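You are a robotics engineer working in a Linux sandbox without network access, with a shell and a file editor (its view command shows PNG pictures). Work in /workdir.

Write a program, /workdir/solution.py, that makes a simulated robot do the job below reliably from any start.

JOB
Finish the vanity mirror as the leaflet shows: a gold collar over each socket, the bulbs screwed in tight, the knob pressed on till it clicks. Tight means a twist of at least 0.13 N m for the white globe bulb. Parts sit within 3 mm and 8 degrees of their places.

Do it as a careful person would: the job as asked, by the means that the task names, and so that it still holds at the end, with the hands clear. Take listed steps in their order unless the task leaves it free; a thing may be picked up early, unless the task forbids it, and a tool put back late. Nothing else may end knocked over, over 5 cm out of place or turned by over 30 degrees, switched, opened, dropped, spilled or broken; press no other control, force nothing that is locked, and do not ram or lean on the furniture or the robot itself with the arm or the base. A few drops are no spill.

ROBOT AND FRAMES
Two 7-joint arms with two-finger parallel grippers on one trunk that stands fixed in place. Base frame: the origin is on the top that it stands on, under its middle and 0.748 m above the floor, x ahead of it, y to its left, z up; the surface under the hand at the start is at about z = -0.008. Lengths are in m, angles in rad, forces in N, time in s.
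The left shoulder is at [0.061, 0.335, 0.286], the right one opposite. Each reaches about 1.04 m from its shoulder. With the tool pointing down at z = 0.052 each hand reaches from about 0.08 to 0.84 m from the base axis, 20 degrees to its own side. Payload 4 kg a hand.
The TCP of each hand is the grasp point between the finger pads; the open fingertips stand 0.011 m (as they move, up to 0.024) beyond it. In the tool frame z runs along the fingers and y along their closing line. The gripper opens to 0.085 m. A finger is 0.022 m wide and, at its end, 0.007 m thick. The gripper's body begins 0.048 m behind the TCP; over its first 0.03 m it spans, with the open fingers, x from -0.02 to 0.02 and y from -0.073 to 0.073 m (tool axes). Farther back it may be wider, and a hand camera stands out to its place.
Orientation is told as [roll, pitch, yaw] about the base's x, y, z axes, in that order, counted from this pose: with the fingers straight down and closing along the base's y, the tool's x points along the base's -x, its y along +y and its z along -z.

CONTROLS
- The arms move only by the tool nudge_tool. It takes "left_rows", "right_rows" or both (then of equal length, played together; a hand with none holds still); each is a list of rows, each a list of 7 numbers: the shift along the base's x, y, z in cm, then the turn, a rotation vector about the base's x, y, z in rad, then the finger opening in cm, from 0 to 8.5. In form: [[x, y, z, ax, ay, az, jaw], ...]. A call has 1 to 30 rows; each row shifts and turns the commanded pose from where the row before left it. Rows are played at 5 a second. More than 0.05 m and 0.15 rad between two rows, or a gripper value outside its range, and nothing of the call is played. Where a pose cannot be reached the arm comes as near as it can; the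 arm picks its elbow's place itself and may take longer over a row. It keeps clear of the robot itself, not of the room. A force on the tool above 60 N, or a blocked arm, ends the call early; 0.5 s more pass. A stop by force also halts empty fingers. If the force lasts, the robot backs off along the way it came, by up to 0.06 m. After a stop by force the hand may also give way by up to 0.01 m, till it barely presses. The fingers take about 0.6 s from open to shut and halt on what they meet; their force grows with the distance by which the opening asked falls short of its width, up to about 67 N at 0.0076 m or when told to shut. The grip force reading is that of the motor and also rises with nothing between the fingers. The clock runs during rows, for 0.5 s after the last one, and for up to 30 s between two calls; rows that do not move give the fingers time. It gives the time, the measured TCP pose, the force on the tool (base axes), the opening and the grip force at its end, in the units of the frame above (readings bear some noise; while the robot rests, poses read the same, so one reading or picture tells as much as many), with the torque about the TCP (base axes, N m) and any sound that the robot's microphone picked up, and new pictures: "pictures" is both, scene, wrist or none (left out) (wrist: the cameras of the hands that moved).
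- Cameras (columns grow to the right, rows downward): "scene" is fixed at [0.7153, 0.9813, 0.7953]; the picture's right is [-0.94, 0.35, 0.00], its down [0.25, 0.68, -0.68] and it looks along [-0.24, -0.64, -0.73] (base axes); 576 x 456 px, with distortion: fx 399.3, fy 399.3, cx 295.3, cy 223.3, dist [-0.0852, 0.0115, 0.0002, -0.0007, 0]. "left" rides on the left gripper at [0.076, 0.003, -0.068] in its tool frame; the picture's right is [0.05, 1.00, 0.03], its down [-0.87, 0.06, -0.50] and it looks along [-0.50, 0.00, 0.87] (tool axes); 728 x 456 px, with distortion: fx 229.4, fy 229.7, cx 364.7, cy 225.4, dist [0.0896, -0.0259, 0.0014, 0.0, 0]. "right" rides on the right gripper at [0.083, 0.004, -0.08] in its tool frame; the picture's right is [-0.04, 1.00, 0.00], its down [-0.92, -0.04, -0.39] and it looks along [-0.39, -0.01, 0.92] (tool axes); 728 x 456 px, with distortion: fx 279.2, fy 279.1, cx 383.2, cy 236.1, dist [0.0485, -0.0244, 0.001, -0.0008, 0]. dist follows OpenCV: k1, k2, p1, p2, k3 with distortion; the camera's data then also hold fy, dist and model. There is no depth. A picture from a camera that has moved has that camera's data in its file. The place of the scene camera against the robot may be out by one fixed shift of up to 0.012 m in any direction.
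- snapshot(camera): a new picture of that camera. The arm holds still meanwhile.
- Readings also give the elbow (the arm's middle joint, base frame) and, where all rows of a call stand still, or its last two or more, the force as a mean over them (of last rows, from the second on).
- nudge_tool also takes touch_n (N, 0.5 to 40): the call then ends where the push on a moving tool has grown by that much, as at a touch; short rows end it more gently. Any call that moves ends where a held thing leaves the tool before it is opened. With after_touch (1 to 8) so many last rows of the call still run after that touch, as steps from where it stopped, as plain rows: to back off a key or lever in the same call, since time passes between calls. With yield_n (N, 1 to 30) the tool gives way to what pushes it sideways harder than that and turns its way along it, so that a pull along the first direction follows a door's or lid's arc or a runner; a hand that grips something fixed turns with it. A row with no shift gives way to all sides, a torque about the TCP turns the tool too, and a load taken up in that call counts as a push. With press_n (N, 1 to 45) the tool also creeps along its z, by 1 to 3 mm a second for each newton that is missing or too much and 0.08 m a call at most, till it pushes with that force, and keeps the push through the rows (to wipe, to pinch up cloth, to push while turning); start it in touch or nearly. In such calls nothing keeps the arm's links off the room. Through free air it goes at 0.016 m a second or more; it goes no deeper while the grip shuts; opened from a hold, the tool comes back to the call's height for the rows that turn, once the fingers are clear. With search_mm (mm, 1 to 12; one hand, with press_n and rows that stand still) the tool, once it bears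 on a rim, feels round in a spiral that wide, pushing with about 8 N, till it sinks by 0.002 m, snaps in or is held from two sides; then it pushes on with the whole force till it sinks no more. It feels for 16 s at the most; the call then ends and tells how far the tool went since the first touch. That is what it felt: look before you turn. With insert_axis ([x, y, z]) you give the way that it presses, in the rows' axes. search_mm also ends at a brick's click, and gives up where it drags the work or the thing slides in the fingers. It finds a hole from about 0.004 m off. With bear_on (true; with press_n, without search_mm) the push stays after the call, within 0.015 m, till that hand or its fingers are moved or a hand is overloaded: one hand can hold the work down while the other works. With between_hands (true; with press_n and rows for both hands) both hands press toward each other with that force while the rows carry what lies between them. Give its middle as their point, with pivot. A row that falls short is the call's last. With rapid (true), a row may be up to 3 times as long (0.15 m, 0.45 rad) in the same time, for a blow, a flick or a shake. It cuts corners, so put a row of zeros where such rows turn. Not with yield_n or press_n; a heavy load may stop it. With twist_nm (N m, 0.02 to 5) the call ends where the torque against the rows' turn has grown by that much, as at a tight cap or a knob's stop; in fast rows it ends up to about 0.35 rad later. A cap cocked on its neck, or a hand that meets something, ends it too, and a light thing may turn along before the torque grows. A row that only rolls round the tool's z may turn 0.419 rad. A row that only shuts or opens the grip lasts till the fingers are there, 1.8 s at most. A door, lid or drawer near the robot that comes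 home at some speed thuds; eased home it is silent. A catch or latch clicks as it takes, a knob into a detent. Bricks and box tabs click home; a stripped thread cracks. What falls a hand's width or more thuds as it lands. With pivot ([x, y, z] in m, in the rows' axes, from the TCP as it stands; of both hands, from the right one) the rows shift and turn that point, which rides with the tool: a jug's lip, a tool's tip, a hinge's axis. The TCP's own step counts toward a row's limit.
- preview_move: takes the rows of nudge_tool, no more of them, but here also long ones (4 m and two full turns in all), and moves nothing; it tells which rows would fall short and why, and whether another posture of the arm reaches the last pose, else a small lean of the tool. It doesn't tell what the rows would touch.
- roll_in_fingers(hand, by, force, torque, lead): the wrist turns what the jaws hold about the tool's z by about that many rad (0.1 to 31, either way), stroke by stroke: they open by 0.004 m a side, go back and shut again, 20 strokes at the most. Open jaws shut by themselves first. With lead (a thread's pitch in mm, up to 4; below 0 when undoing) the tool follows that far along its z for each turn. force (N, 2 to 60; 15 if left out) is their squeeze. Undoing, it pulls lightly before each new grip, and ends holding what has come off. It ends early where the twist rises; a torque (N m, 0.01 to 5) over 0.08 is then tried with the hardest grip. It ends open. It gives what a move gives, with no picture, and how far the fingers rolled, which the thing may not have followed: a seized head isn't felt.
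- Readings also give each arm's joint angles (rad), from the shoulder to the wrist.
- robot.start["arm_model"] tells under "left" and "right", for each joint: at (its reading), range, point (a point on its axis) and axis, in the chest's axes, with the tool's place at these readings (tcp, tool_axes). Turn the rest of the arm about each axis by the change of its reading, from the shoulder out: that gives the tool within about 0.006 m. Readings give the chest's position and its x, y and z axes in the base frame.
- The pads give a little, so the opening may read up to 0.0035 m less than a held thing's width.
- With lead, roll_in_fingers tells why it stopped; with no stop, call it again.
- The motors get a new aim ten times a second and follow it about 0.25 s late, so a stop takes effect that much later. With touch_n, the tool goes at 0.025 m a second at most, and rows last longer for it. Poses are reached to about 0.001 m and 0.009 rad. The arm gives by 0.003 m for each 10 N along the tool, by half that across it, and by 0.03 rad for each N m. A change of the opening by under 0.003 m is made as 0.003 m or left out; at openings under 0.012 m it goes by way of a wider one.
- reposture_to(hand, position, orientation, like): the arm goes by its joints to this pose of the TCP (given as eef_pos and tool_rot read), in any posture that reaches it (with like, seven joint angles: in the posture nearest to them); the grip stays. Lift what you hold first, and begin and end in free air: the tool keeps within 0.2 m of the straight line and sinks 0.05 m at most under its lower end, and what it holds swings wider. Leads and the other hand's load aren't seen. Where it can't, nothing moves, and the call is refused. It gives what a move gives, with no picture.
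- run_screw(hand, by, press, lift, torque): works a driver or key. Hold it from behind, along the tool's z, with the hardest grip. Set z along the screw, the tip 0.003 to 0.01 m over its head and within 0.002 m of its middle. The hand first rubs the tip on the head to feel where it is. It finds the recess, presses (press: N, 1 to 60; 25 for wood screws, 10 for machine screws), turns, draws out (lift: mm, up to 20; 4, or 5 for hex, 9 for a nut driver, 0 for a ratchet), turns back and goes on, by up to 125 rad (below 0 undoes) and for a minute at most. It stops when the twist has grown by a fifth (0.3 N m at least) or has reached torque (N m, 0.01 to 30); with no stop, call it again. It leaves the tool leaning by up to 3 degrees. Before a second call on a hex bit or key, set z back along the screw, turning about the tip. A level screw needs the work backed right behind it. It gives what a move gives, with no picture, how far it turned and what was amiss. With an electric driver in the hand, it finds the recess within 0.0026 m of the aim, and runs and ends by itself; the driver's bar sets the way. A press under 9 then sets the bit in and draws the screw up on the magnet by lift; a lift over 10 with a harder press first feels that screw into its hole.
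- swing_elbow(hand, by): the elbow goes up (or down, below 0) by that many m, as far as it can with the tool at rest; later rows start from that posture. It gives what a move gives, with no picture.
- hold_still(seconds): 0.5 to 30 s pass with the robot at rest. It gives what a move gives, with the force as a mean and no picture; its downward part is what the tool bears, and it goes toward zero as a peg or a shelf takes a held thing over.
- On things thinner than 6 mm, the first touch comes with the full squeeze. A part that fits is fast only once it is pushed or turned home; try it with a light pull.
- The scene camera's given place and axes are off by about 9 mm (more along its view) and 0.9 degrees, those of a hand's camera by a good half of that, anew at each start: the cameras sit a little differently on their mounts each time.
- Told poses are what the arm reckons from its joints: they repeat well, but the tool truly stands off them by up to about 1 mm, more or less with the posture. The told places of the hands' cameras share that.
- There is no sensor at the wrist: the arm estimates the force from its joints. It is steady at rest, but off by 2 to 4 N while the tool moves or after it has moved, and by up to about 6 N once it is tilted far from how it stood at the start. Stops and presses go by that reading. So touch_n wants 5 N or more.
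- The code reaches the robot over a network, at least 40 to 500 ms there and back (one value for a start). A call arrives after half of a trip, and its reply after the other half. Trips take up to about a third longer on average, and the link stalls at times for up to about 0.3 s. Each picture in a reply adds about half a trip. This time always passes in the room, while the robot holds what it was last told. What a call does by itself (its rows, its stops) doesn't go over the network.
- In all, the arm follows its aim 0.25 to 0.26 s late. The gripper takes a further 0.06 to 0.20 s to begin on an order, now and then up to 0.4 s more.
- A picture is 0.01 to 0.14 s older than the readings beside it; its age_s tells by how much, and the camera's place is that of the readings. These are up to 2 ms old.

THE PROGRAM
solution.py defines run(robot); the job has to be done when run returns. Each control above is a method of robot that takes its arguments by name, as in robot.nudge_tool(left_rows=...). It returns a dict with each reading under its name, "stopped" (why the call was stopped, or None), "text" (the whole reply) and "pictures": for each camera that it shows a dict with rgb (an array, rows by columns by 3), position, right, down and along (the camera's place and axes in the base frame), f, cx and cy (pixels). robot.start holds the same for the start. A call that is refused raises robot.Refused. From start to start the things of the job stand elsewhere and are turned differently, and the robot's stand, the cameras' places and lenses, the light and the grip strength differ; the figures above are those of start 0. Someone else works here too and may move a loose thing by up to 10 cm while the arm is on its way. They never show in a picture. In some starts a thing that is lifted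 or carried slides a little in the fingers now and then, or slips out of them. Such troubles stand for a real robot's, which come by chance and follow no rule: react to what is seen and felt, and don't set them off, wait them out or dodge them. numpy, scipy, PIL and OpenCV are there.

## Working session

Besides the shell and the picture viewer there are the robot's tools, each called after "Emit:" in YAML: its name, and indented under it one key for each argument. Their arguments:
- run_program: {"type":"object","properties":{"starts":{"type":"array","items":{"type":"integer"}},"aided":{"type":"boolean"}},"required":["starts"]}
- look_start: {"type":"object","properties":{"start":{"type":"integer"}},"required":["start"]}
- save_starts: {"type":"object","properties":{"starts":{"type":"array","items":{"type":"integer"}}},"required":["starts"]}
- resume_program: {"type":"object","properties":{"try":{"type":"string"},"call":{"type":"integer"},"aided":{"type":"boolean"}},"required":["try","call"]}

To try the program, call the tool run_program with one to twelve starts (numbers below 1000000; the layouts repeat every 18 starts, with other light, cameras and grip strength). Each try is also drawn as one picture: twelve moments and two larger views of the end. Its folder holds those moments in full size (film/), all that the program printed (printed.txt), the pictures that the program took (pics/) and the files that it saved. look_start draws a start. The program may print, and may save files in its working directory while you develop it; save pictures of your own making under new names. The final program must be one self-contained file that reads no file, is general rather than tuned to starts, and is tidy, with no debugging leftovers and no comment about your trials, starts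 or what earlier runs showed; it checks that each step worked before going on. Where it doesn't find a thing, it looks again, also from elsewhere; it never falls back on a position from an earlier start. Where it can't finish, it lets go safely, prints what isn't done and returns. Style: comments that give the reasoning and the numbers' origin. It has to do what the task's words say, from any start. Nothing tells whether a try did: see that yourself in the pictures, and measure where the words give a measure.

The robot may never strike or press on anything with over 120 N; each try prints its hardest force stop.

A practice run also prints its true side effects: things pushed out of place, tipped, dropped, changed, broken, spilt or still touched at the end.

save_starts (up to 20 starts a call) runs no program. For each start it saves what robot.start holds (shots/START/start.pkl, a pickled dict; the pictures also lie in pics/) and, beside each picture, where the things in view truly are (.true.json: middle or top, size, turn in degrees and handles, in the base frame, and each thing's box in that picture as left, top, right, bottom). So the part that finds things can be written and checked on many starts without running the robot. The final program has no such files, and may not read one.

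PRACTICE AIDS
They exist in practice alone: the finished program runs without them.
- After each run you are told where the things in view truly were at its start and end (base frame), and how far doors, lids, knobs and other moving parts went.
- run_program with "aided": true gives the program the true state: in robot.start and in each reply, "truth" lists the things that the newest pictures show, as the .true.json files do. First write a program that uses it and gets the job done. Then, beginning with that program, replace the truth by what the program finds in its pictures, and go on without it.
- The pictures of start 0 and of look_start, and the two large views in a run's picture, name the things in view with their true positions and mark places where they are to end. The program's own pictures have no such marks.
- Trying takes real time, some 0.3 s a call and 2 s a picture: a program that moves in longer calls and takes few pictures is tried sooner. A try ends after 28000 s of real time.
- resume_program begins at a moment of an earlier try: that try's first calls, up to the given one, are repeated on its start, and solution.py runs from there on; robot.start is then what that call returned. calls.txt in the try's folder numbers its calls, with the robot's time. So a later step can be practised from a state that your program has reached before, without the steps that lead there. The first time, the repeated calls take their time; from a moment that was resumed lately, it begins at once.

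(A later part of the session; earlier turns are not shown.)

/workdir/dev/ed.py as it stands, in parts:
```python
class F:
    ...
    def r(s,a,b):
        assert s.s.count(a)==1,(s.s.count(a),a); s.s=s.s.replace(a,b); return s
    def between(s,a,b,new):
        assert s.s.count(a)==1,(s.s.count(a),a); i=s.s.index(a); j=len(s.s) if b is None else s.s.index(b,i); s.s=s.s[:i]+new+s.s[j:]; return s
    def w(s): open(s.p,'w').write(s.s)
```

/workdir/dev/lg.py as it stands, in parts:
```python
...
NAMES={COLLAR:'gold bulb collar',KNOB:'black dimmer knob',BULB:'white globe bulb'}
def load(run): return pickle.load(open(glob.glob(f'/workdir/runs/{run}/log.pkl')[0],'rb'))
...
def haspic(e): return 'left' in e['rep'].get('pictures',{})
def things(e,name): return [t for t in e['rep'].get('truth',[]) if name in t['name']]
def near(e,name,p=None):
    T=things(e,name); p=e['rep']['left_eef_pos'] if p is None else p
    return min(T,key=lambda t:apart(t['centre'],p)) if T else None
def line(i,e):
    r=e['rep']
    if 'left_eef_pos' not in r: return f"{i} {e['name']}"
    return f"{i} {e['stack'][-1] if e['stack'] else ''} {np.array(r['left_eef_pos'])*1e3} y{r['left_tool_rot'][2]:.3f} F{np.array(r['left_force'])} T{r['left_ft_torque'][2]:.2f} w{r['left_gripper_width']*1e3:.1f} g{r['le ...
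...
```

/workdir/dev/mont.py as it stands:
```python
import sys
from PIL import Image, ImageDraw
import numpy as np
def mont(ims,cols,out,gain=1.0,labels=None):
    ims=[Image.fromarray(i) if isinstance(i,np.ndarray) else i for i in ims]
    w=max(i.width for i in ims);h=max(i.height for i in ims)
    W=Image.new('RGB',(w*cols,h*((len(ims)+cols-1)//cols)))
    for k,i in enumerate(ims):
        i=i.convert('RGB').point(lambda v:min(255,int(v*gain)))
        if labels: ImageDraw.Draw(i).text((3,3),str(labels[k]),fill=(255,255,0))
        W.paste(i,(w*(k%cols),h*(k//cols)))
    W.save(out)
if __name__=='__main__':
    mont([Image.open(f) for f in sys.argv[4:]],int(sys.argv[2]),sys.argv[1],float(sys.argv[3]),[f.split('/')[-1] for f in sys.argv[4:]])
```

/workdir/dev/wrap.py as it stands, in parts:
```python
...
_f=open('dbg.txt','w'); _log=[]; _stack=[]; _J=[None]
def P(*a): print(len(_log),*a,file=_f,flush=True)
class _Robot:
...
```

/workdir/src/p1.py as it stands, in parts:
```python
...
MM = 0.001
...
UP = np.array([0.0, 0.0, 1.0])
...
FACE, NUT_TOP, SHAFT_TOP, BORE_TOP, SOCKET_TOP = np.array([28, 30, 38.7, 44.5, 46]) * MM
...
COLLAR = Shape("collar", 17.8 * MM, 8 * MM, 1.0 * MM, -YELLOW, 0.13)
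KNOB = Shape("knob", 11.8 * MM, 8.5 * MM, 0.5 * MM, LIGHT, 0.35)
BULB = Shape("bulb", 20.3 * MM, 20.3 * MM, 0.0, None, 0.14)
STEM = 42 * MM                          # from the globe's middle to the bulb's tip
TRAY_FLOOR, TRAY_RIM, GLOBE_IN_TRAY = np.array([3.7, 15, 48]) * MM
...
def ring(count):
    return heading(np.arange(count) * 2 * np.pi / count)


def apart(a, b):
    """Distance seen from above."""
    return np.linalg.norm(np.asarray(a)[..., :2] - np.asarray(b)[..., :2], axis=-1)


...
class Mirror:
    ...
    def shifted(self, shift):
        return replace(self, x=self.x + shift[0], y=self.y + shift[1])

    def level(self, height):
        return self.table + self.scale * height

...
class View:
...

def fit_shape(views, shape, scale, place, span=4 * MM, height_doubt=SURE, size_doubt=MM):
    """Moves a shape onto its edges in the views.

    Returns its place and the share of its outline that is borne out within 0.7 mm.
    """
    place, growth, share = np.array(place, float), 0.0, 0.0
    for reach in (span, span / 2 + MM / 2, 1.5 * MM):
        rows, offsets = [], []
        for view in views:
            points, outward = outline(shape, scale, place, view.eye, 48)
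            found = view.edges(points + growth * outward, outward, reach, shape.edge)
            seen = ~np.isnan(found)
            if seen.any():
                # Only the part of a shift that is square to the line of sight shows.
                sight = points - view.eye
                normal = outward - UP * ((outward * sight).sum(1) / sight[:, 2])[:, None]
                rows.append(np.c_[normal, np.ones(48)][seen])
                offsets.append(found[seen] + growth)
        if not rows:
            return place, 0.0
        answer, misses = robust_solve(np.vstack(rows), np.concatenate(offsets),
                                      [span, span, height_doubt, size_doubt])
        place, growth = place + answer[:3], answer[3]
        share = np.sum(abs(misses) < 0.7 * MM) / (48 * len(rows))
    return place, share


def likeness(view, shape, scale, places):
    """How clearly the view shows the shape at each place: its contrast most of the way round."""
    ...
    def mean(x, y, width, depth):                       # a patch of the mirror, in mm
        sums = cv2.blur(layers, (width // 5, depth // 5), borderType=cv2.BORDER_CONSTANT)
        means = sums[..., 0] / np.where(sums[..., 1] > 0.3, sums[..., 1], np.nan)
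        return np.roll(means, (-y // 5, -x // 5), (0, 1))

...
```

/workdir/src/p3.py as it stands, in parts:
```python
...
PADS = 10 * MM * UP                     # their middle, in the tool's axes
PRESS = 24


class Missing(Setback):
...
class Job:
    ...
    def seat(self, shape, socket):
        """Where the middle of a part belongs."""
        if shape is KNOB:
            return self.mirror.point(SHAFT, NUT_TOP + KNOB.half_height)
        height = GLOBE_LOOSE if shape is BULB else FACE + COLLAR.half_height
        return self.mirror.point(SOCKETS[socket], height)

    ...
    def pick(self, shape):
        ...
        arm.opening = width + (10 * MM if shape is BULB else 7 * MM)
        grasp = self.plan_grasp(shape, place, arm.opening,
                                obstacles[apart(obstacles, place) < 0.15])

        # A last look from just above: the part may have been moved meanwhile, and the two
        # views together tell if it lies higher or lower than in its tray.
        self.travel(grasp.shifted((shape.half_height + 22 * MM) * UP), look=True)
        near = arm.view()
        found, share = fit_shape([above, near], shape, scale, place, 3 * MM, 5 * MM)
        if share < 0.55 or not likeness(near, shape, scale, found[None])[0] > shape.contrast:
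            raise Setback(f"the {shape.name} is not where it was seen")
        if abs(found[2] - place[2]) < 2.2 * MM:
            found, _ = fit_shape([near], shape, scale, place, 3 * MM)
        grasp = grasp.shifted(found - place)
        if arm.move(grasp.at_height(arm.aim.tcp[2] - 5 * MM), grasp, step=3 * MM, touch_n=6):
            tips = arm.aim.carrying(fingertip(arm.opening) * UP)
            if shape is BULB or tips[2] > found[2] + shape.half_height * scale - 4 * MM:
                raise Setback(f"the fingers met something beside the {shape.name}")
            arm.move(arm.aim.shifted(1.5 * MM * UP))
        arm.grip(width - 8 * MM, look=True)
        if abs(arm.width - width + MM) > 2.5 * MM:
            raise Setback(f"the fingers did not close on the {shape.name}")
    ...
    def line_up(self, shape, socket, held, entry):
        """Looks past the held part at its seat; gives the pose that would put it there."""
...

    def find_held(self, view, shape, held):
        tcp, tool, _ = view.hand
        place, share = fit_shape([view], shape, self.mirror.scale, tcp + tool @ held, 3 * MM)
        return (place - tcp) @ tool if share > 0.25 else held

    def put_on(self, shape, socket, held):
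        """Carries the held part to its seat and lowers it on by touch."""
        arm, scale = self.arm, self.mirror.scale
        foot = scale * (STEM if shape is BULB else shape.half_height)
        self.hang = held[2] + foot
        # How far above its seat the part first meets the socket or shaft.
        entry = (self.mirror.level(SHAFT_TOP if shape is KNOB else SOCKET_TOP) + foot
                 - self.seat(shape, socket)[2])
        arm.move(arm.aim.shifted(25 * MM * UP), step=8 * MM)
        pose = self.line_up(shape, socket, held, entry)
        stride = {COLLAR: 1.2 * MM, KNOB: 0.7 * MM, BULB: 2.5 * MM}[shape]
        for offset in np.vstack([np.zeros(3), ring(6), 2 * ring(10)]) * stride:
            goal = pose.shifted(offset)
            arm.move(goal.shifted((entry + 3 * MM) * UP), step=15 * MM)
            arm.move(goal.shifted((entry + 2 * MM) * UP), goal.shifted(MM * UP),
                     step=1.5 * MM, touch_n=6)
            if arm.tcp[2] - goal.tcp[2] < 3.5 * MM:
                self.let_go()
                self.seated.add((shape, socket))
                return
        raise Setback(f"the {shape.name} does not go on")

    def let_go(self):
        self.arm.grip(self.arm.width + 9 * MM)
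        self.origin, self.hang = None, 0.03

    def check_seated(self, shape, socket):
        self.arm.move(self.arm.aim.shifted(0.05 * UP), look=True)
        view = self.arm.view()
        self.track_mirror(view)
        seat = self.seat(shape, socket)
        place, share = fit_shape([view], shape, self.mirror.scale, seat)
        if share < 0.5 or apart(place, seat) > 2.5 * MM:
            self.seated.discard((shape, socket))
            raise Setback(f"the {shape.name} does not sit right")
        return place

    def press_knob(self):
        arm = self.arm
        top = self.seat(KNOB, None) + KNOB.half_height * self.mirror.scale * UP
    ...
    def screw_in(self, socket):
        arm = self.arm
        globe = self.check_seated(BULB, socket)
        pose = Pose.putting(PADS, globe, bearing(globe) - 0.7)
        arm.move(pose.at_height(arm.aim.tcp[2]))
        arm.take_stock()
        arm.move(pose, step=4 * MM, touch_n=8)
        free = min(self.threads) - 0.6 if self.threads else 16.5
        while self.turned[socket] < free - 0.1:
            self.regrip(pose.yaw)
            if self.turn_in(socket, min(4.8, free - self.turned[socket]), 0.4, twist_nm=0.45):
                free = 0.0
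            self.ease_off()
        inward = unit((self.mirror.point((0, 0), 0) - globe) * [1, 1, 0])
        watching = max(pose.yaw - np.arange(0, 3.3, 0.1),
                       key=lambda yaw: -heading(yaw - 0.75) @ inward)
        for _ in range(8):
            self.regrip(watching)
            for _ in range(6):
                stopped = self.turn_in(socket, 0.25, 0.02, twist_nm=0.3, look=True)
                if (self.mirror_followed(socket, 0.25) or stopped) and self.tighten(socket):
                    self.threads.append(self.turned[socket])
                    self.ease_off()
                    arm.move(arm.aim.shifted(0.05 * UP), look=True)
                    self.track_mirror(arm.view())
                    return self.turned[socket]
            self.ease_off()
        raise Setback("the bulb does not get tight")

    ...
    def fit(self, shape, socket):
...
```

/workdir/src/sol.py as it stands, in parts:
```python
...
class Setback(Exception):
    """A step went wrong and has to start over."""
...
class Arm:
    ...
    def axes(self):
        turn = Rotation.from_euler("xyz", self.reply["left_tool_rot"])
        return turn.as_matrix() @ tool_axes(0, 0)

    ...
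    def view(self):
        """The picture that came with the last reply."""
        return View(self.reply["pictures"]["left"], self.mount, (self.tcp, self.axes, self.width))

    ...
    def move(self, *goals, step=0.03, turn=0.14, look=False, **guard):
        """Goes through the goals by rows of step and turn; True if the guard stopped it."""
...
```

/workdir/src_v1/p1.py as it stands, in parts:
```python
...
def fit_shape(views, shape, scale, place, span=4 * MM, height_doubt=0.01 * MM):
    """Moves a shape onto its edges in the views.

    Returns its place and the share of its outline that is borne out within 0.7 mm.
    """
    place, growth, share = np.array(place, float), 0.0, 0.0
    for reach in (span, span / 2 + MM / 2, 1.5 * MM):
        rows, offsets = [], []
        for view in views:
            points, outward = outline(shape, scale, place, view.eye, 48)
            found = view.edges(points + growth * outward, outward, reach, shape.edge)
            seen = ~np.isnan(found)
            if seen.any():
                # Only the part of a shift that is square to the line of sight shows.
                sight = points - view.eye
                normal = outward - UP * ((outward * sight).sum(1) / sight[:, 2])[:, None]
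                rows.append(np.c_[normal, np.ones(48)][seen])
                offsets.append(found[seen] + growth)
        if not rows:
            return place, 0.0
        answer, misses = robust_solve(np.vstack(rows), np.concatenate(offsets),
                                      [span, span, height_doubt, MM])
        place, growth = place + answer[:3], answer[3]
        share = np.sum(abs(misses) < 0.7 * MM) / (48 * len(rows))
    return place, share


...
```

View /workdir/v/a8.png

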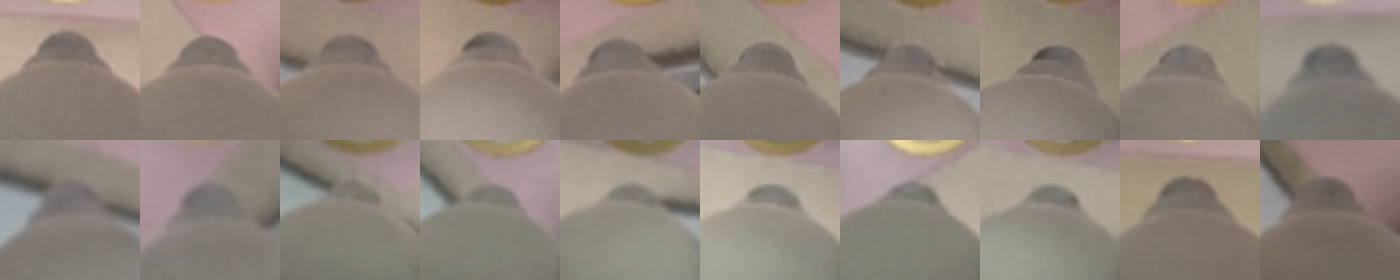

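```bash
cd /workdir/dev && python3 - <<'E'
from ed import F
F('p3.py').r('''        found, share = fit_shape([above, near], shape, scale, place, 3 * MM, 5 * MM)
        if share < 0.55 or not likeness(near, shape, scale, found[None])[0] > shape.contrast:
            raise Setback(f"the {shape.name} is not where it was seen")
        if abs(found[2] - place[2]) < 2.2 * MM:
            found, _ = fit_shape([near], shape, scale, place, 3 * MM)
''','''        found, _ = fit_shape([above, near], shape, scale, place, 3 * MM, 5 * MM)
        if abs(found[2] - place[2]) < 2.2 * MM:
            found = place
        found, share = fit_shape([near], shape, scale, found, 3 * MM)
        if share < PRESENT or apart(found, place) > 3 * MM:
            raise Setback(f"the {shape.name} is not where it was seen")
''').r('''PRESS = 24
''','''PRESS = 24
PRESENT = 0.6           # share of an outline: a part bears out 0.7 and more, bare ground 0.55
''').between('''    def find_held(''','''    def let_go(''','''    def find_held(self, view, shape, held):
        """Where the part is now, in the tool's axes.

        One view gives only the line of sight to it.  A shift is put down to a slide along the
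        fingers; if it was across them, feel_in makes up for that.
        """
        tcp, tool, _ = view.hand
        place, share = max((fit_shape([view], shape, self.mirror.scale,
                                      tcp + tool @ (held + slide * UP), 3 * MM)
                            for slide in (0, -5 * MM, 5 * MM)), key=lambda fit: fit[1])
        sight = (place - view.eye) @ tool
        z = self.camera[2] + sight[2] / sight[0] * (held[0] - self.camera[0])
        return np.array([held[0], 0.0, z]) if share > 0.25 else held

    def feel_in(self, shape, pose, entry):
        """Lowers the held part by touch; where it lands on the rim, tries ever wider round it."""
        arm = self.arm
        # About how far off each part may be and still be guided in by its chamfer.
        stride = {COLLAR: 1.2 * MM, KNOB: 0.8 * MM, BULB: 2.2 * MM}[shape]
        rim, short = 0.0, entry + 5 * MM
        for offset in np.vstack([np.zeros(3)] + [n * ring(6 * n) for n in (1, 2, 3, 4)]):
            goal = pose.shifted(stride * offset)
            arm.move(goal.shifted((max(entry, short) + 3 * MM) * UP), step=15 * MM)
            arm.move(goal.shifted(-2 * MM * UP), step=1.5 * MM, touch_n=6)
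            if not arm.holding:
                raise Setback(f"the {shape.name} slipped out of the fingers")
            short = arm.tcp[2] - goal.tcp[2]
            # It is in if it got to its seat, or well below where the rim was felt.
            if short < max(2.8 * MM, rim - 0.7 * entry):
                return short
            rim = min(max(rim, short), entry + 6 * MM)
        raise Setback(f"the {shape.name} does not go on")

    def put_on(self, shape, socket, held):
        """Carries the held part to its seat and leaves it there."""
        foot = self.mirror.scale * (STEM if shape is BULB else shape.half_height)
        self.hang = held[2] + foot
        # How far above its seat the part first meets the socket or shaft.
        entry = (self.mirror.level(SHAFT_TOP if shape is KNOB else SOCKET_TOP) + foot
                 - self.seat(shape, socket)[2])
        self.arm.move(self.arm.aim.shifted(25 * MM * UP), step=8 * MM)
        self.feel_in(shape, self.line_up(shape, socket, held, entry), entry)
        self.let_go()
        self.seated.add((shape, socket))

''').r("else 16.5","else 14.4").r('''            raise Setback(f"the {shape.name} does not sit right")
        return place''','''            raise Setback(f"the {shape.name} does not sit right")
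        self.note(share, apart(place, seat))
        return place

    def note(self, *a): pass''').w()
F('p1.py').r(", size_doubt=MM):","):").r("height_doubt, size_doubt])","height_doubt, MM])").w()
E
sed -i 's/^def run(robot):\n//' wrap.py; grep -q "^def print" wrap.py || sed -i 's/^def P(\*a): print(len(_log),\*a,file=_f,flush=True)/import builtins\ndef P(*a): builtins.print(len(_log),*a,file=_f,flush=True)\ndef print(*a): P("PRINT",*a)/' wrap.py
cat >> sm.py <<'E'
    print('   short',*['%s%.1f'%(a[0],float(b)*1e3) for a,b in re.findall(r'feel_in (\w+) .* -> ([\d.e-]+)',txt)],'| seated',*['%.2f/%.1f'%(float(a),float(b)*1e3) for a,b in re.findall(r'note ([\d.]+) ([\d.e-]+)',txt) if float(a)<.8 or float(b)>.0015])
E
cd .. && ./mk.sh dev
```

```text
1087 src/sol.py
```

Emit:
run_program:
  starts: [106,107,108,109,110,111,112,114]
  aided: true

```text
start 106: the program crashed; ended at 97 s after 35 calls; force stops 0; side effects: none; picture: runs/016_start106/film.png
truly, at the start (base frame, m): pink vanity mirror middle [0.552, 0.439, 0.014], turned -136.0 degrees; gold bulb collar middle [0.662, 0.711, 0.004], turned 159.0 degrees; gold bulb collar middle [0.703, 0.652, 0.004], turned -43.0 degrees; gold bulb collar middle [0.743, 0.626, 0.004], turned -177.0 degrees; gold bulb collar middle [0.607, 0.642, 0.004], turned 132.0 degrees; gold bulb collar middle [0.65, 0.609, 0.004], turned 100.0 degrees; gold bulb collar middle [0.716, 0.561, 0.004], turned -109.0 degrees; white globe bulb middle [0.366, 0.359, 0.027], turned 80.0 degrees; white globe bulb middle [0.417, 0.302, 0.027], turned 147.0 degrees; white globe bulb middle [0.467, 0.246, 0.027], turned -37.0 degrees; white globe bulb middle [0.32, 0.317, 0.027], turned -136.0 degrees;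 white globe bulb middle [0.37, 0.261, 0.027], turned 35.0 degrees; white globe bulb middle [0.421, 0.205, 0.027], turned -64.0 degrees; black dimmer knob middle [0.585, 0.688, 0.005], turned 79.0 degrees; purple pyjama t-shirt middle [0.288, 0.064, 0.022], its own corners (two of the hem, then the upper outer ends) [[0.317, -0.044, -0.002], [0.183, 0.04, -0.002], [0.234, 0.034, 0.011], [0.366, 0.037, -0.002]], the middle of its top edge [0.243, 0.128, -0.002], 22% lying open; white laundry basket middle [0.276, 0.049, 0.023], turned -41.0 degrees
truly, at the end (base frame, m): pink vanity mirror middle [0.552, 0.439, 0.014], turned -136.0 degrees; gold bulb collar middle [0.601, 0.7, 0.014], turned -153.0 degrees; gold bulb collar middle [0.622, 0.506, 0.027], turned -114.0 degrees; gold bulb collar middle [0.567, 0.564, 0.027], turned 128.0 degrees; gold bulb collar middle [0.607, 0.642, 0.004], turned 132.0 degrees; gold bulb collar middle [0.65, 0.609, 0.004], turned 100.0 degrees; gold bulb collar middle [0.716, 0.561, 0.004], turned -109.0 degrees; white globe bulb middle [0.366, 0.359, 0.027], turned 80.0 degrees; white globe bulb middle [0.417, 0.302, 0.027], turned 147.0 degrees; white globe bulb middle [0.467, 0.246, 0.027], turned -37.0 degrees; white globe bulb middle [0.32, 0.317, 0.027], turned -136.0 degrees; white globe bulb middle [0.37, 0.261, 0.027], turned 35.0 degrees; white globe bulb middle [0.421, 0.205, 0.027], turned -64.0 degrees; black dimmer knob middle [0.578, 0.685, 0.005], turned 80.0 degrees; blue collar tray middle [0.665, 0.652, -0.001], turned -126.0 degrees; purple pyjama t-shirt middle [0.288, 0.064, 0.022], its own corners (two of the hem, then the upper outer ends) [[0.317, -0.044, -0.002], [0.183, 0.04, -0.002], [0.234, 0.034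, 0.011], [0.366, 0.037, -0.002]], the middle of its top edge [0.243, 0.128, -0.002], 22% lying open
ile "solution.py", line 1051, in fit
    self.put_on(shape, socket, self.pick(shape))
    ~~~~~~~~~~~^^^^^^^^^^^^^^^^^^^^^^^^^^^^^^^^^
  File "solution.py", line 1128, in g
    r=f(self,*a,**k)
  File "solution.py", line 935, in put_on
    self.feel_in(shape, self.line_up(shape, socket, held, entry), entry)
                        ~~~~~~~~~~~~^^^^^^^^^^^^^^^^^^^^^^^^^^^^
  File "solution.py", line 1128, in g
    r=f(self,*a,**k)
  File "solution.py", line 878, in line_up
    pose, _ = self.choose([Pose.putting(held, seat, yaw, self.origin.lean)
              ~~~~~~~~~~~^^^^^^^^^^^^^^^^^^^^^^^^^^^^^^^^^^^^^^^^^^^^^^^^^
                           for yaw in YAWS if -heading(yaw) @ inward > 0.6],
                           ^^^^^^^^^^^^^^^^^^^^^^^^^^^^^^^^^^^^^^^^^^^^^^^^^
                          0.06, arm.width + 8 * MM, self.obstacles(but=seat))
                          ^^^^^^^^^^^^^^^^^^^^^^^^^^^^^^^^^^^^^^^^^^^^^^^^^^^
  File "solution.py", line 1128, in g
    r=f(self,*a,**k)
  File "solution.py", line 664, in choose
    raise Setback("out of reach")
<run_path>.Setback: out of reach

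During handling of the above exception, another exception occurred:

Traceback (most recent call last):
  File "solution.py", line 1140, in run
    try: _run(_Robot(robot))
         ~~~~^^^^^^^^^^^^^^^
  File "solution.py", line 1087, in run
    Job(robot).finish()
    ~~~~~~~~~~~~~~~~~^^
  File "solution.py", line 1128, in g
    r=f(self,*a,**k)
  File "solution.py", line 1082, in finish
    self.recover()
    ~~~~~~~~~~~~^^
  File "solution.py", line 1128, in g
    r=f(self,*a,**k)
  File "solution.py", line 1063, in recover
    self.travel(self.origin.shifted(25 * MM * UP))
    ~~~~~~~~~~~^^^^^^^^^^^^^^^^^^^^^^^^^^^^^^^^^^^
  File "solution.py", line 1128, in g
    r=f(self,*a,**k)
  File "solution.py", line 671, in travel
    self.arm.move(*(pose.within_reach() for pose in corners), goal, look=look)
    ~~~~~~~~~~~~~^^^^^^^^^^^^^^^^^^^^^^^^^^^^^^^^^^^^^^^^^^^^^^^^^^^^^^^^^^^^^
  File "solution.py", line 554, in move
    if self.play(poses, look and not path, guard):
       ~~~~~~~~~^^^^^^^^^^^^^^^^^^^^^^^^^^^^^^^^^
  File "solution.py", line 573, in play
    raise Setback("the arm was stopped on its way")
<run_path>.Setback: the arm was stopped on its way

start 107: the program ran to its end; ended at 1278 s after 503 calls; force stops 0; side effects: none; picture: runs/016_start107/film.png
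truly, at the start (base frame, m): pink vanity mirror middle [0.535, 0.457, 0.013], turned -126.0 degrees; gold bulb collar middle [0.659, 0.676, 0.002], turned -35.0 degrees; gold bulb collar middle [0.708, 0.637, 0.002], turned 68.0 degrees; gold bulb collar middle [0.757, 0.592, 0.002], turned -9.0 degrees; gold bulb collar middle [0.616, 0.614, 0.002], turned -107.0 degrees; gold bulb collar middle [0.684, 0.591, 0.002], turned 72.0 degrees; gold bulb collar middle [0.743, 0.548, 0.002], turned -167.0 degrees; white globe bulb middle [0.334, 0.379, 0.025], turned 41.0 degrees; white globe bulb middle [0.397, 0.338, 0.025], turned -52.0 degrees; white globe bulb middle [0.46, 0.298, 0.025], turned 138.0 degrees; white globe bulb middle [0.301, 0.327, 0.025], turned 37.0 degrees; white globe bulb middle [0.364, 0.286, 0.025], turned -165.0 degrees; white globe bulb middle [0.427, 0.246, 0.025], turned -61.0 degrees; black dimmer knob middle [0.6, 0.696, 0.003], turned -20.0 degrees; purple pyjama t-shirt middle [0.277, 0.08, 0.021], its own corners (two of the hem, then the upper outer ends) [[0.307, -0.027, -0.003], [0.172, 0.057, -0.003], [0.223, 0.051, 0.01], [0.354, 0.055, -0.004]], the middle of its top edge [0.232, 0.145, -0.004], 21% lying open; white laundry basket middle [0.265, 0.066, 0.021], turned -41.0 degrees
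truly, at the end (base frame, m): pink vanity mirror middle [0.539, 0.456, 0.013], turned -126.0 degrees; gold bulb collar middle [0.595, 0.533, 0.025], turned -35.0 degrees; gold bulb collar middle [0.547, 0.332, 0.025], turned 68.0 degrees; gold bulb collar middle [0.659, 0.486, 0.025], turned 106.0 degrees; gold bulb collar middle [0.531, 0.579, 0.025], turned 103.0 degrees; gold bulb collar middle [0.483, 0.379, 0.025], turned 72.0 degrees; gold bulb collar middle [0.419, 0.426, 0.025], turned 178.0 degrees; white globe bulb middle [0.66, 0.486, 0.048], turned -115.0 degrees; white globe bulb middle [0.595, 0.533, 0.048], turned -168.0 degrees; white globe bulb middle [0.531, 0.58, 0.048], turned -24.0 degrees; white globe bulb middle [0.547, 0.332, 0.048], turned -75.0 degrees; white globe bulb middle [0.418, 0.425, 0.048], turned 13.0 degrees; white globe bulb middle [0.483, 0.379, 0.048], turned -172.0 degrees; black dimmer knob middle [0.469, 0.507, 0.027], turned -151.0 degrees; vanity mirror leaflet middle [0.813, 0.354, 0.123], turned -138.0 degrees; blue collar tray middle [0.686, 0.618, -0.003], turned -126.0 degrees

start 108: the program ran to its end; ended at 1056 s after 451 calls; force stops 0; side effects: none; picture: runs/016_start108/film.png
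truly, at the start (base frame, m): pink vanity mirror middle [0.544, 0.443, 0.015], turned -136.0 degrees; gold bulb collar middle [0.658, 0.675, 0.004], turned -64.0 degrees; gold bulb collar middle [0.724, 0.599, 0.004], turned 96.0 degrees; gold bulb collar middle [0.757, 0.564, 0.004], turned -8.0 degrees; gold bulb collar middle [0.642, 0.622, 0.004], turned 139.0 degrees; gold bulb collar middle [0.675, 0.584, 0.004], turned 72.0 degrees; gold bulb collar middle [0.716, 0.529, 0.004], turned -154.0 degrees; white globe bulb middle [0.316, 0.368, 0.028], turned 157.0 degrees; white globe bulb middle [0.362, 0.304, 0.028], turned 79.0 degrees; white globe bulb middle [0.409, 0.241, 0.028], turned 38.0 degrees; white globe bulb middle [0.264, 0.329, 0.028], turned -88.0 degrees; white globe bulb middle [0.31, 0.266, 0.028], turned 144.0 degrees; white globe bulb middle [0.356, 0.202, 0.028], turned -105.0 degrees; black dimmer knob middle [0.601, 0.666, 0.004], turned 90.0 degrees; purple pyjama t-shirt middle [0.259, 0.057, 0.022], its own corners (two of the hem, then the upper outer ends) [[0.28, -0.053, -0.002], [0.153, 0.042, -0.002], [0.203, 0.032, 0.011], [0.334, 0.024, -0.003]], the middle of its top edge [0.219, 0.124, -0.002], 21% lying open; white laundry basket middle [0.246, 0.044, 0.023], turned -46.0 degrees
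truly, at the end (base frame, m): pink vanity mirror middle [0.549, 0.444, 0.015], turned -140.0 degrees; gold bulb collar middle [0.473, 0.379, 0.028], turned -28.0 degrees; gold bulb collar middle [0.626, 0.508, 0.028], turned 43.0 degrees; gold bulb collar middle [0.526, 0.315, 0.028], turned 29.0 degrees; gold bulb collar middle [0.679, 0.445, 0.028], turned 96.0 degrees; gold bulb collar middle [0.419, 0.443, 0.028], turned 149.0 degrees; gold bulb collar middle [0.572, 0.573, 0.028], turned 102.0 degrees; white globe bulb middle [0.419, 0.443, 0.052], turned 66.0 degrees; white globe bulb middle [0.626, 0.508, 0.052], turned -4.0 degrees; white globe bulb middle [0.572, 0.572, 0.052], turned -30.0 degrees; white globe bulb middle [0.526, 0.316, 0.052], turned -103.0 degrees; white globe bulb middle [0.472, 0.38, 0.052], turned 129.0 degrees; white globe bulb middle [0.68, 0.444, 0.052], turned 174.0 degrees; black dimmer knob middle [0.491, 0.513, 0.03], turned 57.0 degrees; blue collar tray middle [0.685, 0.616, -0.001], turned -134.0 degrees; purple pyjama t-shirt middle [0.259, 0.057, 0.022], its own corners (two of the hem, then the upper outer ends) [[0.28, -0.053, -0.002], [0.153, 0.042, -0.002], [0.203, 0.032, 0.011], [0.334, 0.024, -0.003]], the middle of its top edge [0.219, 0.124, -0.002], 21% lying open

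start 109: the program ran to its end; ended at 989 s after 428 calls; force stops 0; side effects: none; picture: runs/016_start109/film.png
truly, at the start (base frame, m): pink vanity mirror middle [0.489, 0.549, 0.012], turned -126.0 degrees; gold bulb collar middle [0.641, 0.771, 0.002], turned -60.0 degrees; gold bulb collar middle [0.677, 0.735, 0.002], turned 104.0 degrees; gold bulb collar middle [0.737, 0.692, 0.002], turned 67.0 degrees; gold bulb collar middle [0.593, 0.725, 0.002], turned -76.0 degrees; gold bulb collar middle [0.651, 0.675, 0.002], turned -55.0 degrees; gold bulb collar middle [0.69, 0.64, 0.002], turned 38.0 degrees; white globe bulb middle [0.272, 0.451, 0.026], turned 69.0 degrees; white globe bulb middle [0.338, 0.411, 0.026], turned 28.0 degrees; white globe bulb middle [0.405, 0.372, 0.026], turned -41.0 degrees; white globe bulb middle [0.239, 0.396, 0.026], turned 85.0 degrees; white globe bulb middle [0.306, 0.356, 0.026], turned -154.0 degrees; white globe bulb middle [0.373, 0.317, 0.026], turned 40.0 degrees; black dimmer knob middle [0.582, 0.786, 0.002], turned 102.0 degrees; blue collar tray middle [0.65, 0.737, -0.004], turned -131.0 degrees; grey bulb tray middle [0.322, 0.384, 0.001], turned -121.0 degrees
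truly, at the end (base frame, m): pink vanity mirror middle [0.493, 0.55, 0.012], turned -127.0 degrees; gold bulb collar middle [0.552, 0.629, 0.025], turned -121.0 degrees; gold bulb collar middle [0.368, 0.521, 0.025], turned 104.0 degrees; gold bulb collar middle [0.5, 0.421, 0.025], turned 66.0 degrees; gold bulb collar middle [0.434, 0.472, 0.025], turned -77.0 degrees; gold bulb collar middle [0.486, 0.679, 0.025], turned -140.0 degrees; gold bulb collar middle [0.617, 0.58, 0.025], turned 132.0 degrees; white globe bulb middle [0.618, 0.58, 0.049], turned 80.0 degrees; white globe bulb middle [0.552, 0.63, 0.049], turned 13.0 degrees; white globe bulb middle [0.486, 0.679, 0.049], turned -30.0 degrees; white globe bulb middle [0.499, 0.422, 0.049], turned 146.0 degrees; white globe bulb middle [0.367, 0.52, 0.049], turned -158.0 degrees; white globe bulb middle [0.433, 0.471, 0.049], turned 101.0 degrees; black dimmer knob middle [0.421, 0.604, 0.028], turned 72.0 degrees; blue collar tray middle [0.65, 0.737, -0.004], turned -131.0 degrees; grey bulb tray middle [0.322, 0.383, 0.001], turned -121.0 degrees

start 110: the program ran to its end; ended at 1145 s after 479 calls; force stops 0; side effects: none; picture: runs/016_start110/film.png
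truly, at the start (base frame, m): pink vanity mirror middle [0.538, 0.468, 0.022], turned -133.0 degrees; gold bulb collar middle [0.595, 0.751, 0.011], turned 81.0 degrees; gold bulb collar middle [0.659, 0.712, 0.011], turned -93.0 degrees; gold bulb collar middle [0.723, 0.647, 0.011], turned -41.0 degrees; gold bulb collar middle [0.556, 0.7, 0.011], turned 103.0 degrees; gold bulb collar middle [0.61, 0.646, 0.011], turned 122.0 degrees; gold bulb collar middle [0.685, 0.604, 0.011], turned 121.0 degrees; white globe bulb middle [0.28, 0.416, 0.036], turned 127.0 degrees; white globe bulb middle [0.342, 0.366, 0.036], turned -130.0 degrees; white globe bulb middle [0.405, 0.315, 0.036], turned 28.0 degrees; white globe bulb middle [0.238, 0.365, 0.036], turned -40.0 degrees; white globe bulb middle [0.301, 0.314, 0.036], turned -128.0 degrees; white globe bulb middle [0.363, 0.263, 0.036], turned -49.0 degrees; black dimmer knob middle [0.527, 0.753, 0.011], turned -62.0 degrees; purple pyjama t-shirt middle [0.272, 0.079, 0.029], its own corners (two of the hem, then the upper outer ends) [[0.306, -0.027, 0.005], [0.168, 0.05, 0.005], [0.219, 0.047, 0.018], [0.35, 0.057, 0.004]], the middle of its top edge [0.223, 0.141, 0.004], 22% lying open; white laundry basket middle [0.26, 0.064, 0.029], turned -38.0 degrees
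truly, at the end (base frame, m): pink vanity mirror middle [0.54, 0.47, 0.022], turned -133.0 degrees; gold bulb collar middle [0.673, 0.486, 0.035], turned 171.0 degrees; gold bulb collar middle [0.407, 0.454, 0.035], turned -93.0 degrees; gold bulb collar middle [0.47, 0.395, 0.035], turned 19.0 degrees; gold bulb collar middle [0.611, 0.546, 0.035], turned 103.0 degrees; gold bulb collar middle [0.531, 0.336, 0.035], turned -164.0 degrees; gold bulb collar middle [0.549, 0.605, 0.035], turned -74.0 degrees; white globe bulb middle [0.47, 0.395, 0.061], turned 105.0 degrees; white globe bulb middle [0.611, 0.545, 0.061], turned 157.0 degrees; white globe bulb middle [0.548, 0.604, 0.061], turned -4.0 degrees; white globe bulb middle [0.532, 0.337, 0.061], turned -46.0 degrees; white globe bulb middle [0.407, 0.454, 0.061], turned 150.0 degrees; white globe bulb middle [0.673, 0.487, 0.061], turned -139.0 degrees; black dimmer knob middle [0.473, 0.534, 0.038], turned -62.0 degrees; purple pyjama t-shirt middle [0.272, 0.079, 0.029], its own corners (two of the hem, then the upper outer ends) [[0.306, -0.027, 0.005], [0.168, 0.05, 0.005], [0.219, 0.047, 0.018], [0.35, 0.057, 0.004]], the middle of its top edge [0.223, 0.141, 0.004], 22% lying open; white laundry basket middle [0.26, 0.064, 0.029], turned -38.0 degrees

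start 111: the program ran to its end; ended at 1186 s after 457 calls; force stops 0; side effects: none; picture: runs/016_start111/film.png
truly, at the start (base frame, m): pink vanity mirror middle [0.573, 0.483, 0.015], turned -125.0 degrees; gold bulb collar middle [0.625, 0.763, 0.005], turned 13.0 degrees; gold bulb collar middle [0.676, 0.707, 0.005], turned -17.0 degrees; gold bulb collar middle [0.728, 0.701, 0.005], turned -167.0 degrees; gold bulb collar middle [0.587, 0.702, 0.005], turned -3.0 degrees; gold bulb collar middle [0.647, 0.665, 0.005], turned 74.0 degrees; gold bulb collar middle [0.708, 0.643, 0.005], turned -20.0 degrees; white globe bulb middle [0.39, 0.392, 0.028], turned -145.0 degrees; white globe bulb middle [0.44, 0.336, 0.028], turned -134.0 degrees; white globe bulb middle [0.49, 0.28, 0.028], turned -27.0 degrees; white globe bulb middle [0.344, 0.35, 0.028], turned 165.0 degrees; white globe bulb middle [0.394, 0.295, 0.028], turned -134.0 degrees; white globe bulb middle [0.444, 0.239, 0.028], turned -17.0 degrees; black dimmer knob middle [0.546, 0.734, 0.005], turned -157.0 degrees; purple pyjama t-shirt middle [0.309, 0.092, 0.024], its own corners (two of the hem, then the upper outer ends) [[0.344, -0.014, -0.001], [0.206, 0.064, 0.0], [0.257, 0.061, 0.013], [0.388, 0.07, -0.001]], the middle of its top edge [0.262, 0.155, -0.001], 21% lying open; white laundry basket middle [0.298, 0.078, 0.026], turned -39.0 degrees
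truly, at the end (base frame, m): pink vanity mirror middle [0.58, 0.486, 0.015], turned -126.0 degrees; gold bulb collar middle [0.525, 0.409, 0.027], turned 12.0 degrees; gold bulb collar middle [0.7, 0.517, 0.027], turned -133.0 degrees; gold bulb collar middle [0.571, 0.61, 0.027], turned 97.0 degrees; gold bulb collar middle [0.636, 0.564, 0.027], turned -4.0 degrees; gold bulb collar middle [0.589, 0.362, 0.027], turned 73.0 degrees; gold bulb collar middle [0.46, 0.455, 0.027], turned 45.0 degrees; white globe bulb middle [0.525, 0.408, 0.051], turned -37.0 degrees; white globe bulb middle [0.636, 0.563, 0.051], turned -26.0 degrees; white globe bulb middle [0.571, 0.61, 0.051], turned 31.0 degrees; white globe bulb middle [0.46, 0.454, 0.051], turned -116.0 degrees; white globe bulb middle [0.7, 0.517, 0.051], turned -86.0 degrees; white globe bulb middle [0.589, 0.362, 0.051], turned 91.0 degrees; black dimmer knob middle [0.51, 0.536, 0.03], turned 97.0 degrees; purple pyjama t-shirt middle [0.309, 0.092, 0.024], its own corners (two of the hem, then the upper outer ends) [[0.344, -0.014, -0.001], [0.206, 0.064, 0.0], [0.257, 0.061, 0.013], [0.388, 0.07, -0.001]], the middle of its top edge [0.262, 0.155, -0.001], 21% lying open; white laundry basket middle [0.298, 0.078, 0.026], turned -39.0 degrees

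start 112: the program ran to its end; ended at 1046 s after 414 calls; force stops 0; side effects: none; picture: runs/016_start112/film.png
truly, at the start (base frame, m): pink vanity mirror middle [0.494, 0.484, 0.015], turned -40.0 degrees; gold bulb collar middle [0.652, 0.704, 0.003], turned -40.0 degrees; gold bulb collar middle [0.667, 0.647, 0.003], turned 162.0 degrees; gold bulb collar middle [0.723, 0.619, 0.003], turned 82.0 degrees; gold bulb collar middle [0.569, 0.675, 0.003], turned 78.0 degrees; gold bulb collar middle [0.627, 0.609, 0.003], turned -53.0 degrees; gold bulb collar middle [0.696, 0.554, 0.003], turned -38.0 degrees; white globe bulb middle [0.348, 0.367, 0.029], turned 79.0 degrees; white globe bulb middle [0.407, 0.309, 0.029], turned 149.0 degrees; white globe bulb middle [0.467, 0.251, 0.029], turned 160.0 degrees; white globe bulb middle [0.3, 0.318, 0.029], turned 9.0 degrees; white globe bulb middle [0.359, 0.26, 0.029], turned -34.0 degrees; white globe bulb middle [0.419, 0.202, 0.029], turned 44.0 degrees; black dimmer knob middle [0.571, 0.727, 0.004], turned 14.0 degrees; purple pyjama t-shirt middle [0.268, 0.061, 0.021], its own corners (two of the hem, then the upper outer ends) [[0.3, -0.045, -0.003], [0.164, 0.035, -0.003], [0.215, 0.031, 0.01], [0.347, 0.037, -0.004]], the middle of its top edge [0.222, 0.125, -0.004], 22% lying open; white laundry basket middle [0.256, 0.047, 0.019], turned -40.0 degrees
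truly, at the end (base frame, m): pink vanity mirror middle [0.501, 0.486, 0.015], turned -41.0 degrees; gold bulb collar middle [0.582, 0.417, 0.029], turned 1.0 degrees; gold bulb collar middle [0.364, 0.488, 0.029], turned 121.0 degrees; gold bulb collar middle [0.524, 0.35, 0.029], turned 97.0 degrees; gold bulb collar middle [0.421, 0.554, 0.029], turned 38.0 degrees; gold bulb collar middle [0.478, 0.621, 0.029], turned -129.0 degrees; gold bulb collar middle [0.639, 0.484, 0.029], turned 27.0 degrees; white globe bulb middle [0.421, 0.554, 0.054], turned -94.0 degrees; white globe bulb middle [0.478, 0.622, 0.054], turned -23.0 degrees; white globe bulb middle [0.363, 0.487, 0.054], turned -63.0 degrees; white globe bulb middle [0.582, 0.417, 0.054], turned -163.0 degrees; white globe bulb middle [0.524, 0.35, 0.054], turned -116.0 degrees; white globe bulb middle [0.639, 0.484, 0.054], turned -113.0 degrees; black dimmer knob middle [0.439, 0.413, 0.031], turned -17.0 degrees; purple pyjama t-shirt middle [0.268, 0.061, 0.021], its own corners (two of the hem, then the upper outer ends) [[0.3, -0.045, -0.003], [0.164, 0.035, -0.003], [0.215, 0.031, 0.01], [0.347, 0.037, -0.004]], the middle of its top edge [0.222, 0.125, -0.004], 22% lying open; white laundry basket middle [0.256, 0.047, 0.019], turned -40.0 degrees

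start 114: the program ran to its end; ended at 1252 s after 515 calls; force stops 0; side effects: none; picture: runs/016_start114/film.png
truly, at the start (base frame, m): pink vanity mirror middle [0.52, 0.417, 0.016], turned -132.0 degrees; gold bulb collar middle [0.687, 0.645, 0.005], turned -108.0 degrees; gold bulb collar middle [0.712, 0.598, 0.005], turned 174.0 degrees; gold bulb collar middle [0.763, 0.567, 0.005], turned 38.0 degrees; gold bulb collar middle [0.651, 0.607, 0.005], turned -87.0 degrees; gold bulb collar middle [0.684, 0.547, 0.005], turned -144.0 degrees; gold bulb collar middle [0.713, 0.504, 0.005], turned 9.0 degrees; white globe bulb middle [0.308, 0.332, 0.03], turned 57.0 degrees; white globe bulb middle [0.374, 0.283, 0.03], turned -112.0 degrees; white globe bulb middle [0.439, 0.233, 0.03], turned -176.0 degrees; white globe bulb middle [0.268, 0.278, 0.03], turned -88.0 degrees; white globe bulb middle [0.333, 0.229, 0.03], turned 120.0 degrees; white globe bulb middle [0.398, 0.18, 0.03], turned -98.0 degrees; black dimmer knob middle [0.608, 0.648, 0.006], turned -39.0 degrees; grey bulb tray middle [0.353, 0.256, 0.004], turned -127.0 degrees; blue collar tray middle [0.685, 0.598, -0.001], turned -138.0 degrees
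truly, at the end (base frame, m): pink vanity mirror middle [0.523, 0.413, 0.016], turned -133.0 degrees; gold bulb collar middle [0.53, 0.548, 0.03], turned 151.0 degrees; gold bulb collar middle [0.593, 0.49, 0.03], turned 162.0 degrees; gold bulb collar middle [0.452, 0.337, 0.03], turned 36.0 degrees; gold bulb collar middle [0.389, 0.396, 0.03], turned -168.0 degrees; gold bulb collar middle [0.658, 0.431, 0.03], turned -40.0 degrees; gold bulb collar middle [0.516, 0.278, 0.03], turned 4.0 degrees; white globe bulb middle [0.658, 0.43, 0.055], turned 178.0 degrees; white globe bulb middle [0.594, 0.49, 0.055], turned 14.0 degrees; white globe bulb middle [0.53, 0.549, 0.055], turned -51.0 degrees; white globe bulb middle [0.516, 0.277, 0.055], turned 163.0 degrees; white globe bulb middle [0.388, 0.396, 0.055], turned -118.0 degrees; white globe bulb middle [0.452, 0.337, 0.055], turned 79.0 degrees; black dimmer knob middle [0.454, 0.477, 0.033], turned -76.0 degrees; purple pyjama t-shirt middle [0.258, 0.046, 0.023], its own corners (two of the hem, then the upper outer ends) [[0.283, -0.063, -0.002], [0.152, 0.026, -0.002], [0.203, 0.019, 0.012], [0.334, 0.017, -0.002]], the middle of its top edge [0.215, 0.112, -0.002], 21% lying open; white laundry basket middle [0.245, 0.032, 0.022], turned -43.0 degrees
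```

```bash
cd /workdir/dev && python3 sm.py 016 | grep -v "tighten.*False"
```

```text
== 016_start106 k0.945 threads | snapF [] | cpu ['9']
   35 SETBACK ['put_on', 'line_up', 'choose'] out of reach
   35 PRINT out of reach
   36 SETBACK ['finish', 'recover', 'travel'] the arm was stopped on its way
       raise Setback("out of reach")
   <run_path>.Setback: out of reach
       self.arm.move(*(pose.within_reach() for pose in corners), goal, look=look)
   33lx0
   short c-1.6 c-1.0 | seated 0.69/1.4
== 016_start107 k0.935 threads 20.8 20.82 20.82 21.11 20.82 20.8 | snapF ['36.2'] | cpu ['28']
   77nx4 444oslid[-0.3  1.   0.3]t3
   short c-2.1 c-0.5 c-1.3 c-0.8 c-1.1 c-1.4 k4.2 b0.2 b1.4 b0.9 b-0.1 b0.5 b0.4 | seated
== 016_start108 k0.981 threads 19.13 19.12 19.13 19.12 19.13 19.13 | snapF ['36.1'] | cpu ['22']
   13lslid[ 0.1 -1.9  0.2]t0 239oslid[-1.9 -0.  -1. ]t0
   short c0.3 c-1.0 c-1.1 c-0.4 c0.0 c-0.7 k0.5 b-0.9 b1.4 b-0.8 b-0.3 b0.9 b0.9 | seated 0.77/0.9 0.79/0.9 0.69/0.7 0.69/0.4
== 016_start109 k0.971 threads 17.81 17.81 17.79 17.8 17.81 17.79 | snapF ['24.5'] | cpu ['23']
  
   short c0.5 c-0.4 c-0.0 c-0.4 c0.2 c0.6 k1.5 b-0.4 b-0.2 b-1.0 b-0.7 b-1.7 b1.5 | seated 0.75/0.6 0.52/1.0 0.79/0.9 0.69/0.3
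== 016_start110 k1.011 threads 19.25 19.26 19.25 19.27 19.26 19.25 | snapF ['9.7'] | cpu ['29']
   55 SETBACK ['put_on'] the arm was stopped on its way
   13lslid[-0.5 -2.7  0.4]t0 53lx0slid[ 32.2  98.7 278.9]t0 243ox4slid[-1.3 -0.8 -1.9]t4
   short c1.6 c-3.1 c0.4 c1.0 c-0.1 c-2.3 k1.5 b1.0 b0.3 b2.0 b0.6 b1.3 b1.3 | seated 0.69/0.1 0.75/1.4 0.69/0.2
== 016_start111 k0.937 threads 16.98 16.99 16.99 17.0 17.0 16.98 | snapF ['13.9'] | cpu ['19']
   43lx4
   short c-0.7 c0.7 c0.2 c-0.0 c0.5 c0.4 k1.1 b-0.4 b-2.1 b-0.4 b-0.4 b-0.8 b0.1 | seated 0.69/1.0 0.77/0.5
== 016_start112 k1.041 threads 15.6 15.6 15.59 15.6 15.57 15.61 | snapF ['9.4'] | cpu ['26']
   43lx4 79nx5
   short c-0.9 c-0.5 c-0.0 c-0.4 c-1.6 c-0.9 k0.8 b-2.4 b-1.8 b-1.1 b-1.1 b-1.7 b-2.3 | seated 0.75/1.1 0.79/0.3
== 016_start114 k1.022 threads 22.06 22.09 22.07 22.09 22.08 22.06 | snapF ['14.7'] | cpu ['26']
   44lx5
   short c-0.2 c0.9 c0.5 c-0.4 c0.1 c-0.4 k1.0 b2.1 b2.3 b2.7 b1.8 b-2.6 b2.4 | seated 0.88/1.9 0.83/1.9 0.77/1.3
```

```bash
cd /workdir/dev
python3 - <<'E'
from lg import *
L=load('016_start106')
for i in (33,34,35): print(line(i,L[i]),L[i]['rep']['left_tool_rot'],L[i]['rep']['stopped'])
L=load('016_start110')
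for i in (53,54,55): print(line(i,L[i]),L[i]['rep']['stopped'])
for d in sorted(glob.glob('/workdir/runs/01[56]*')):
    run=d.split('/')[-1]; L=load(run); m=Mirror(*L[20]['mirror'])
    zs=[t['foot_top_z'][0] for t in things(L[0],'pink')]
    E={}
    for i,e in enumerate(L):
        if e['stack'][-1:]==['pick'] and haspic(e) and e['rep']['left_gripper_force']>5:
            k=m.scale; w=e['rep']['left_gripper_width']/k; sh=KNOB if w<.028 else COLLAR if w<.0368 else BULB
            a,b=[n for n in range(i) if haspic(L[n])][-2:]
            p=np.array(near(L[b],NAMES[sh])['centre']); p[2]=m.level(GLOBE_IN_TRAY if sh is BULB else TRAY_FLOOR+sh.half_height)
            q,_=fit_shape([view(L[a]),view(L[b])],sh,k,p,3*MM,5*MM); r,_=fit_shape([view(L[b])],sh,k,p,3*MM); s,_=fit_shape([view(L[a])],sh,k,p,3*MM)
            ax=axes(L[b]['rep'])
            E.setdefault(sh.name,[]).append(np.r_[(q-p)@ax,((r-p)@ax)[0],((s-p)@axes(L[a]['rep']))[:2]]*1e3)
    print(run[-3:],'table %.1f'%(m.table*1e3),zs,*[f'{n[0]}{np.mean(v,0)}' for n,v in E.items() if n!='knob'])
E
```

```text
33 pick [656.6 702.4  30.1] y-2.271 F[-0.2  2.  -0.6] T-0.05 w33.7 g61   [0.002, 0.456, -2.271] None
34 put_on [655.9 702.3  55.4] y-2.271 F[-0.3  0.9 -1.2] T-0.04 w33.7 g61   [0.002, 0.456, -2.271] None
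35 travel [656.1 702.1 101.4] y-2.271 F[-1.3  0.6 -1.4] T-0.06 w24.1 g0 STOP  [0.002, 0.456, -2.271] stopped in row 4 (left hand): the held thing left the tool; the commanded pose is now the measured one
53 pick [720.9 646.   36.3] y-2.267 F[ 1.5 -0.5  0.7] T-0.20 w36.4 g38   None
54 put_on [721.2 646.1  61.5] y-2.267 F[ 1.1  1.2 -0.9] T-0.20 w26.8 g0 STOP  stopped in row 5 (left hand): the held thing left the tool; the commanded pose is now the measured one
55 let_go [721.  646.2  61.1] y-2.267 F[ 1.   1.1 -1. ] T-0.22 w35.6 g0   None
100 table -8.5 [-0.009] c[ 0.1 -0.1 -0.2 -0.1 -0.2 -0. ] b[ 0.  -0.3 -0.2 -0.1  0.  -0.3]
101 table -0.4 [-0.001] c[-0.2  0.  -0.3 -0.4 -0.5  0.4] b[-0.7 -0.5  0.6 -0.4 -0.4 -0.3]
102 table -3.8 [-0.004] c[ 0.1 -0.4 -0.   0.1 -0.4 -0.1] b[ 0.2 -0.6  0.2  0.3  0.3 -0.4]
103 table -3.4 [-0.003] c[-0.2  0.3 -0.2 -0.3 -0.4  0.2] b[-0.2  0.1  0.4  0.1 -0.1  0.1]
104 table -7.4 [-0.008] c[-0.1  0.2 -0.2 -0.2 -0.1  0. ] b[ 0.1  0.5 -0.2 -0.   0.1  0.4]
105 table -4.9 [-0.005] c[ 0.5 -1.3 -0.4  0.2 -0.1 -0.3] b[ 0.5 -0.3 -0.   0.5  0.5 -0.2]
106 table -7.7 [-0.007] c[ 0.7  0.3 -2.1 -0.6  0.1  0.1]
107 table -8.9 [-0.009] c[-0.   0.4  0.3  0.2 -0.2  0.4] b[-0.1  0.2  0.9  0.4  0.1  0.1]
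108 table -7.4 [-0.008] c[-0.4  0.4  0.3 -0.1 -0.3  0.5] b[-0.9 -0.3  0.2 -0.8 -0.8 -0.4]
109 table -9.7 [-0.01] c[-0.1  0.2 -0.5 -0.3 -0.4  0.1] b[ 0.   0.3  0.1  0.1 -0.   0.1]
110 table -0.6 [-0.001] c[-0.1 -0.2 -0.2 -0.2 -0.2 -0. ] b[-0.1 -0.2 -0.7 -0.5 -0.   0.1]
111 table -5.6 [-0.006] c[ 0.1  0.1 -0.5 -0.2 -0.1  0.3] b[ 0.3 -0.1  0.2  0.4  0.3 -0.1]
112 table -8.8 [-0.009] c[ 0.8  0.5 -0.9  0.3  0.3  0.4] b[ 0.4  0.3 -0.4  0.1  0.3  0.2]
114 table -6.9 [-0.007] c[-0.   0.7  0.4  0.2 -0.1  0.5] b[0.  0.3 0.4 0.3 0.1 0.2]
```

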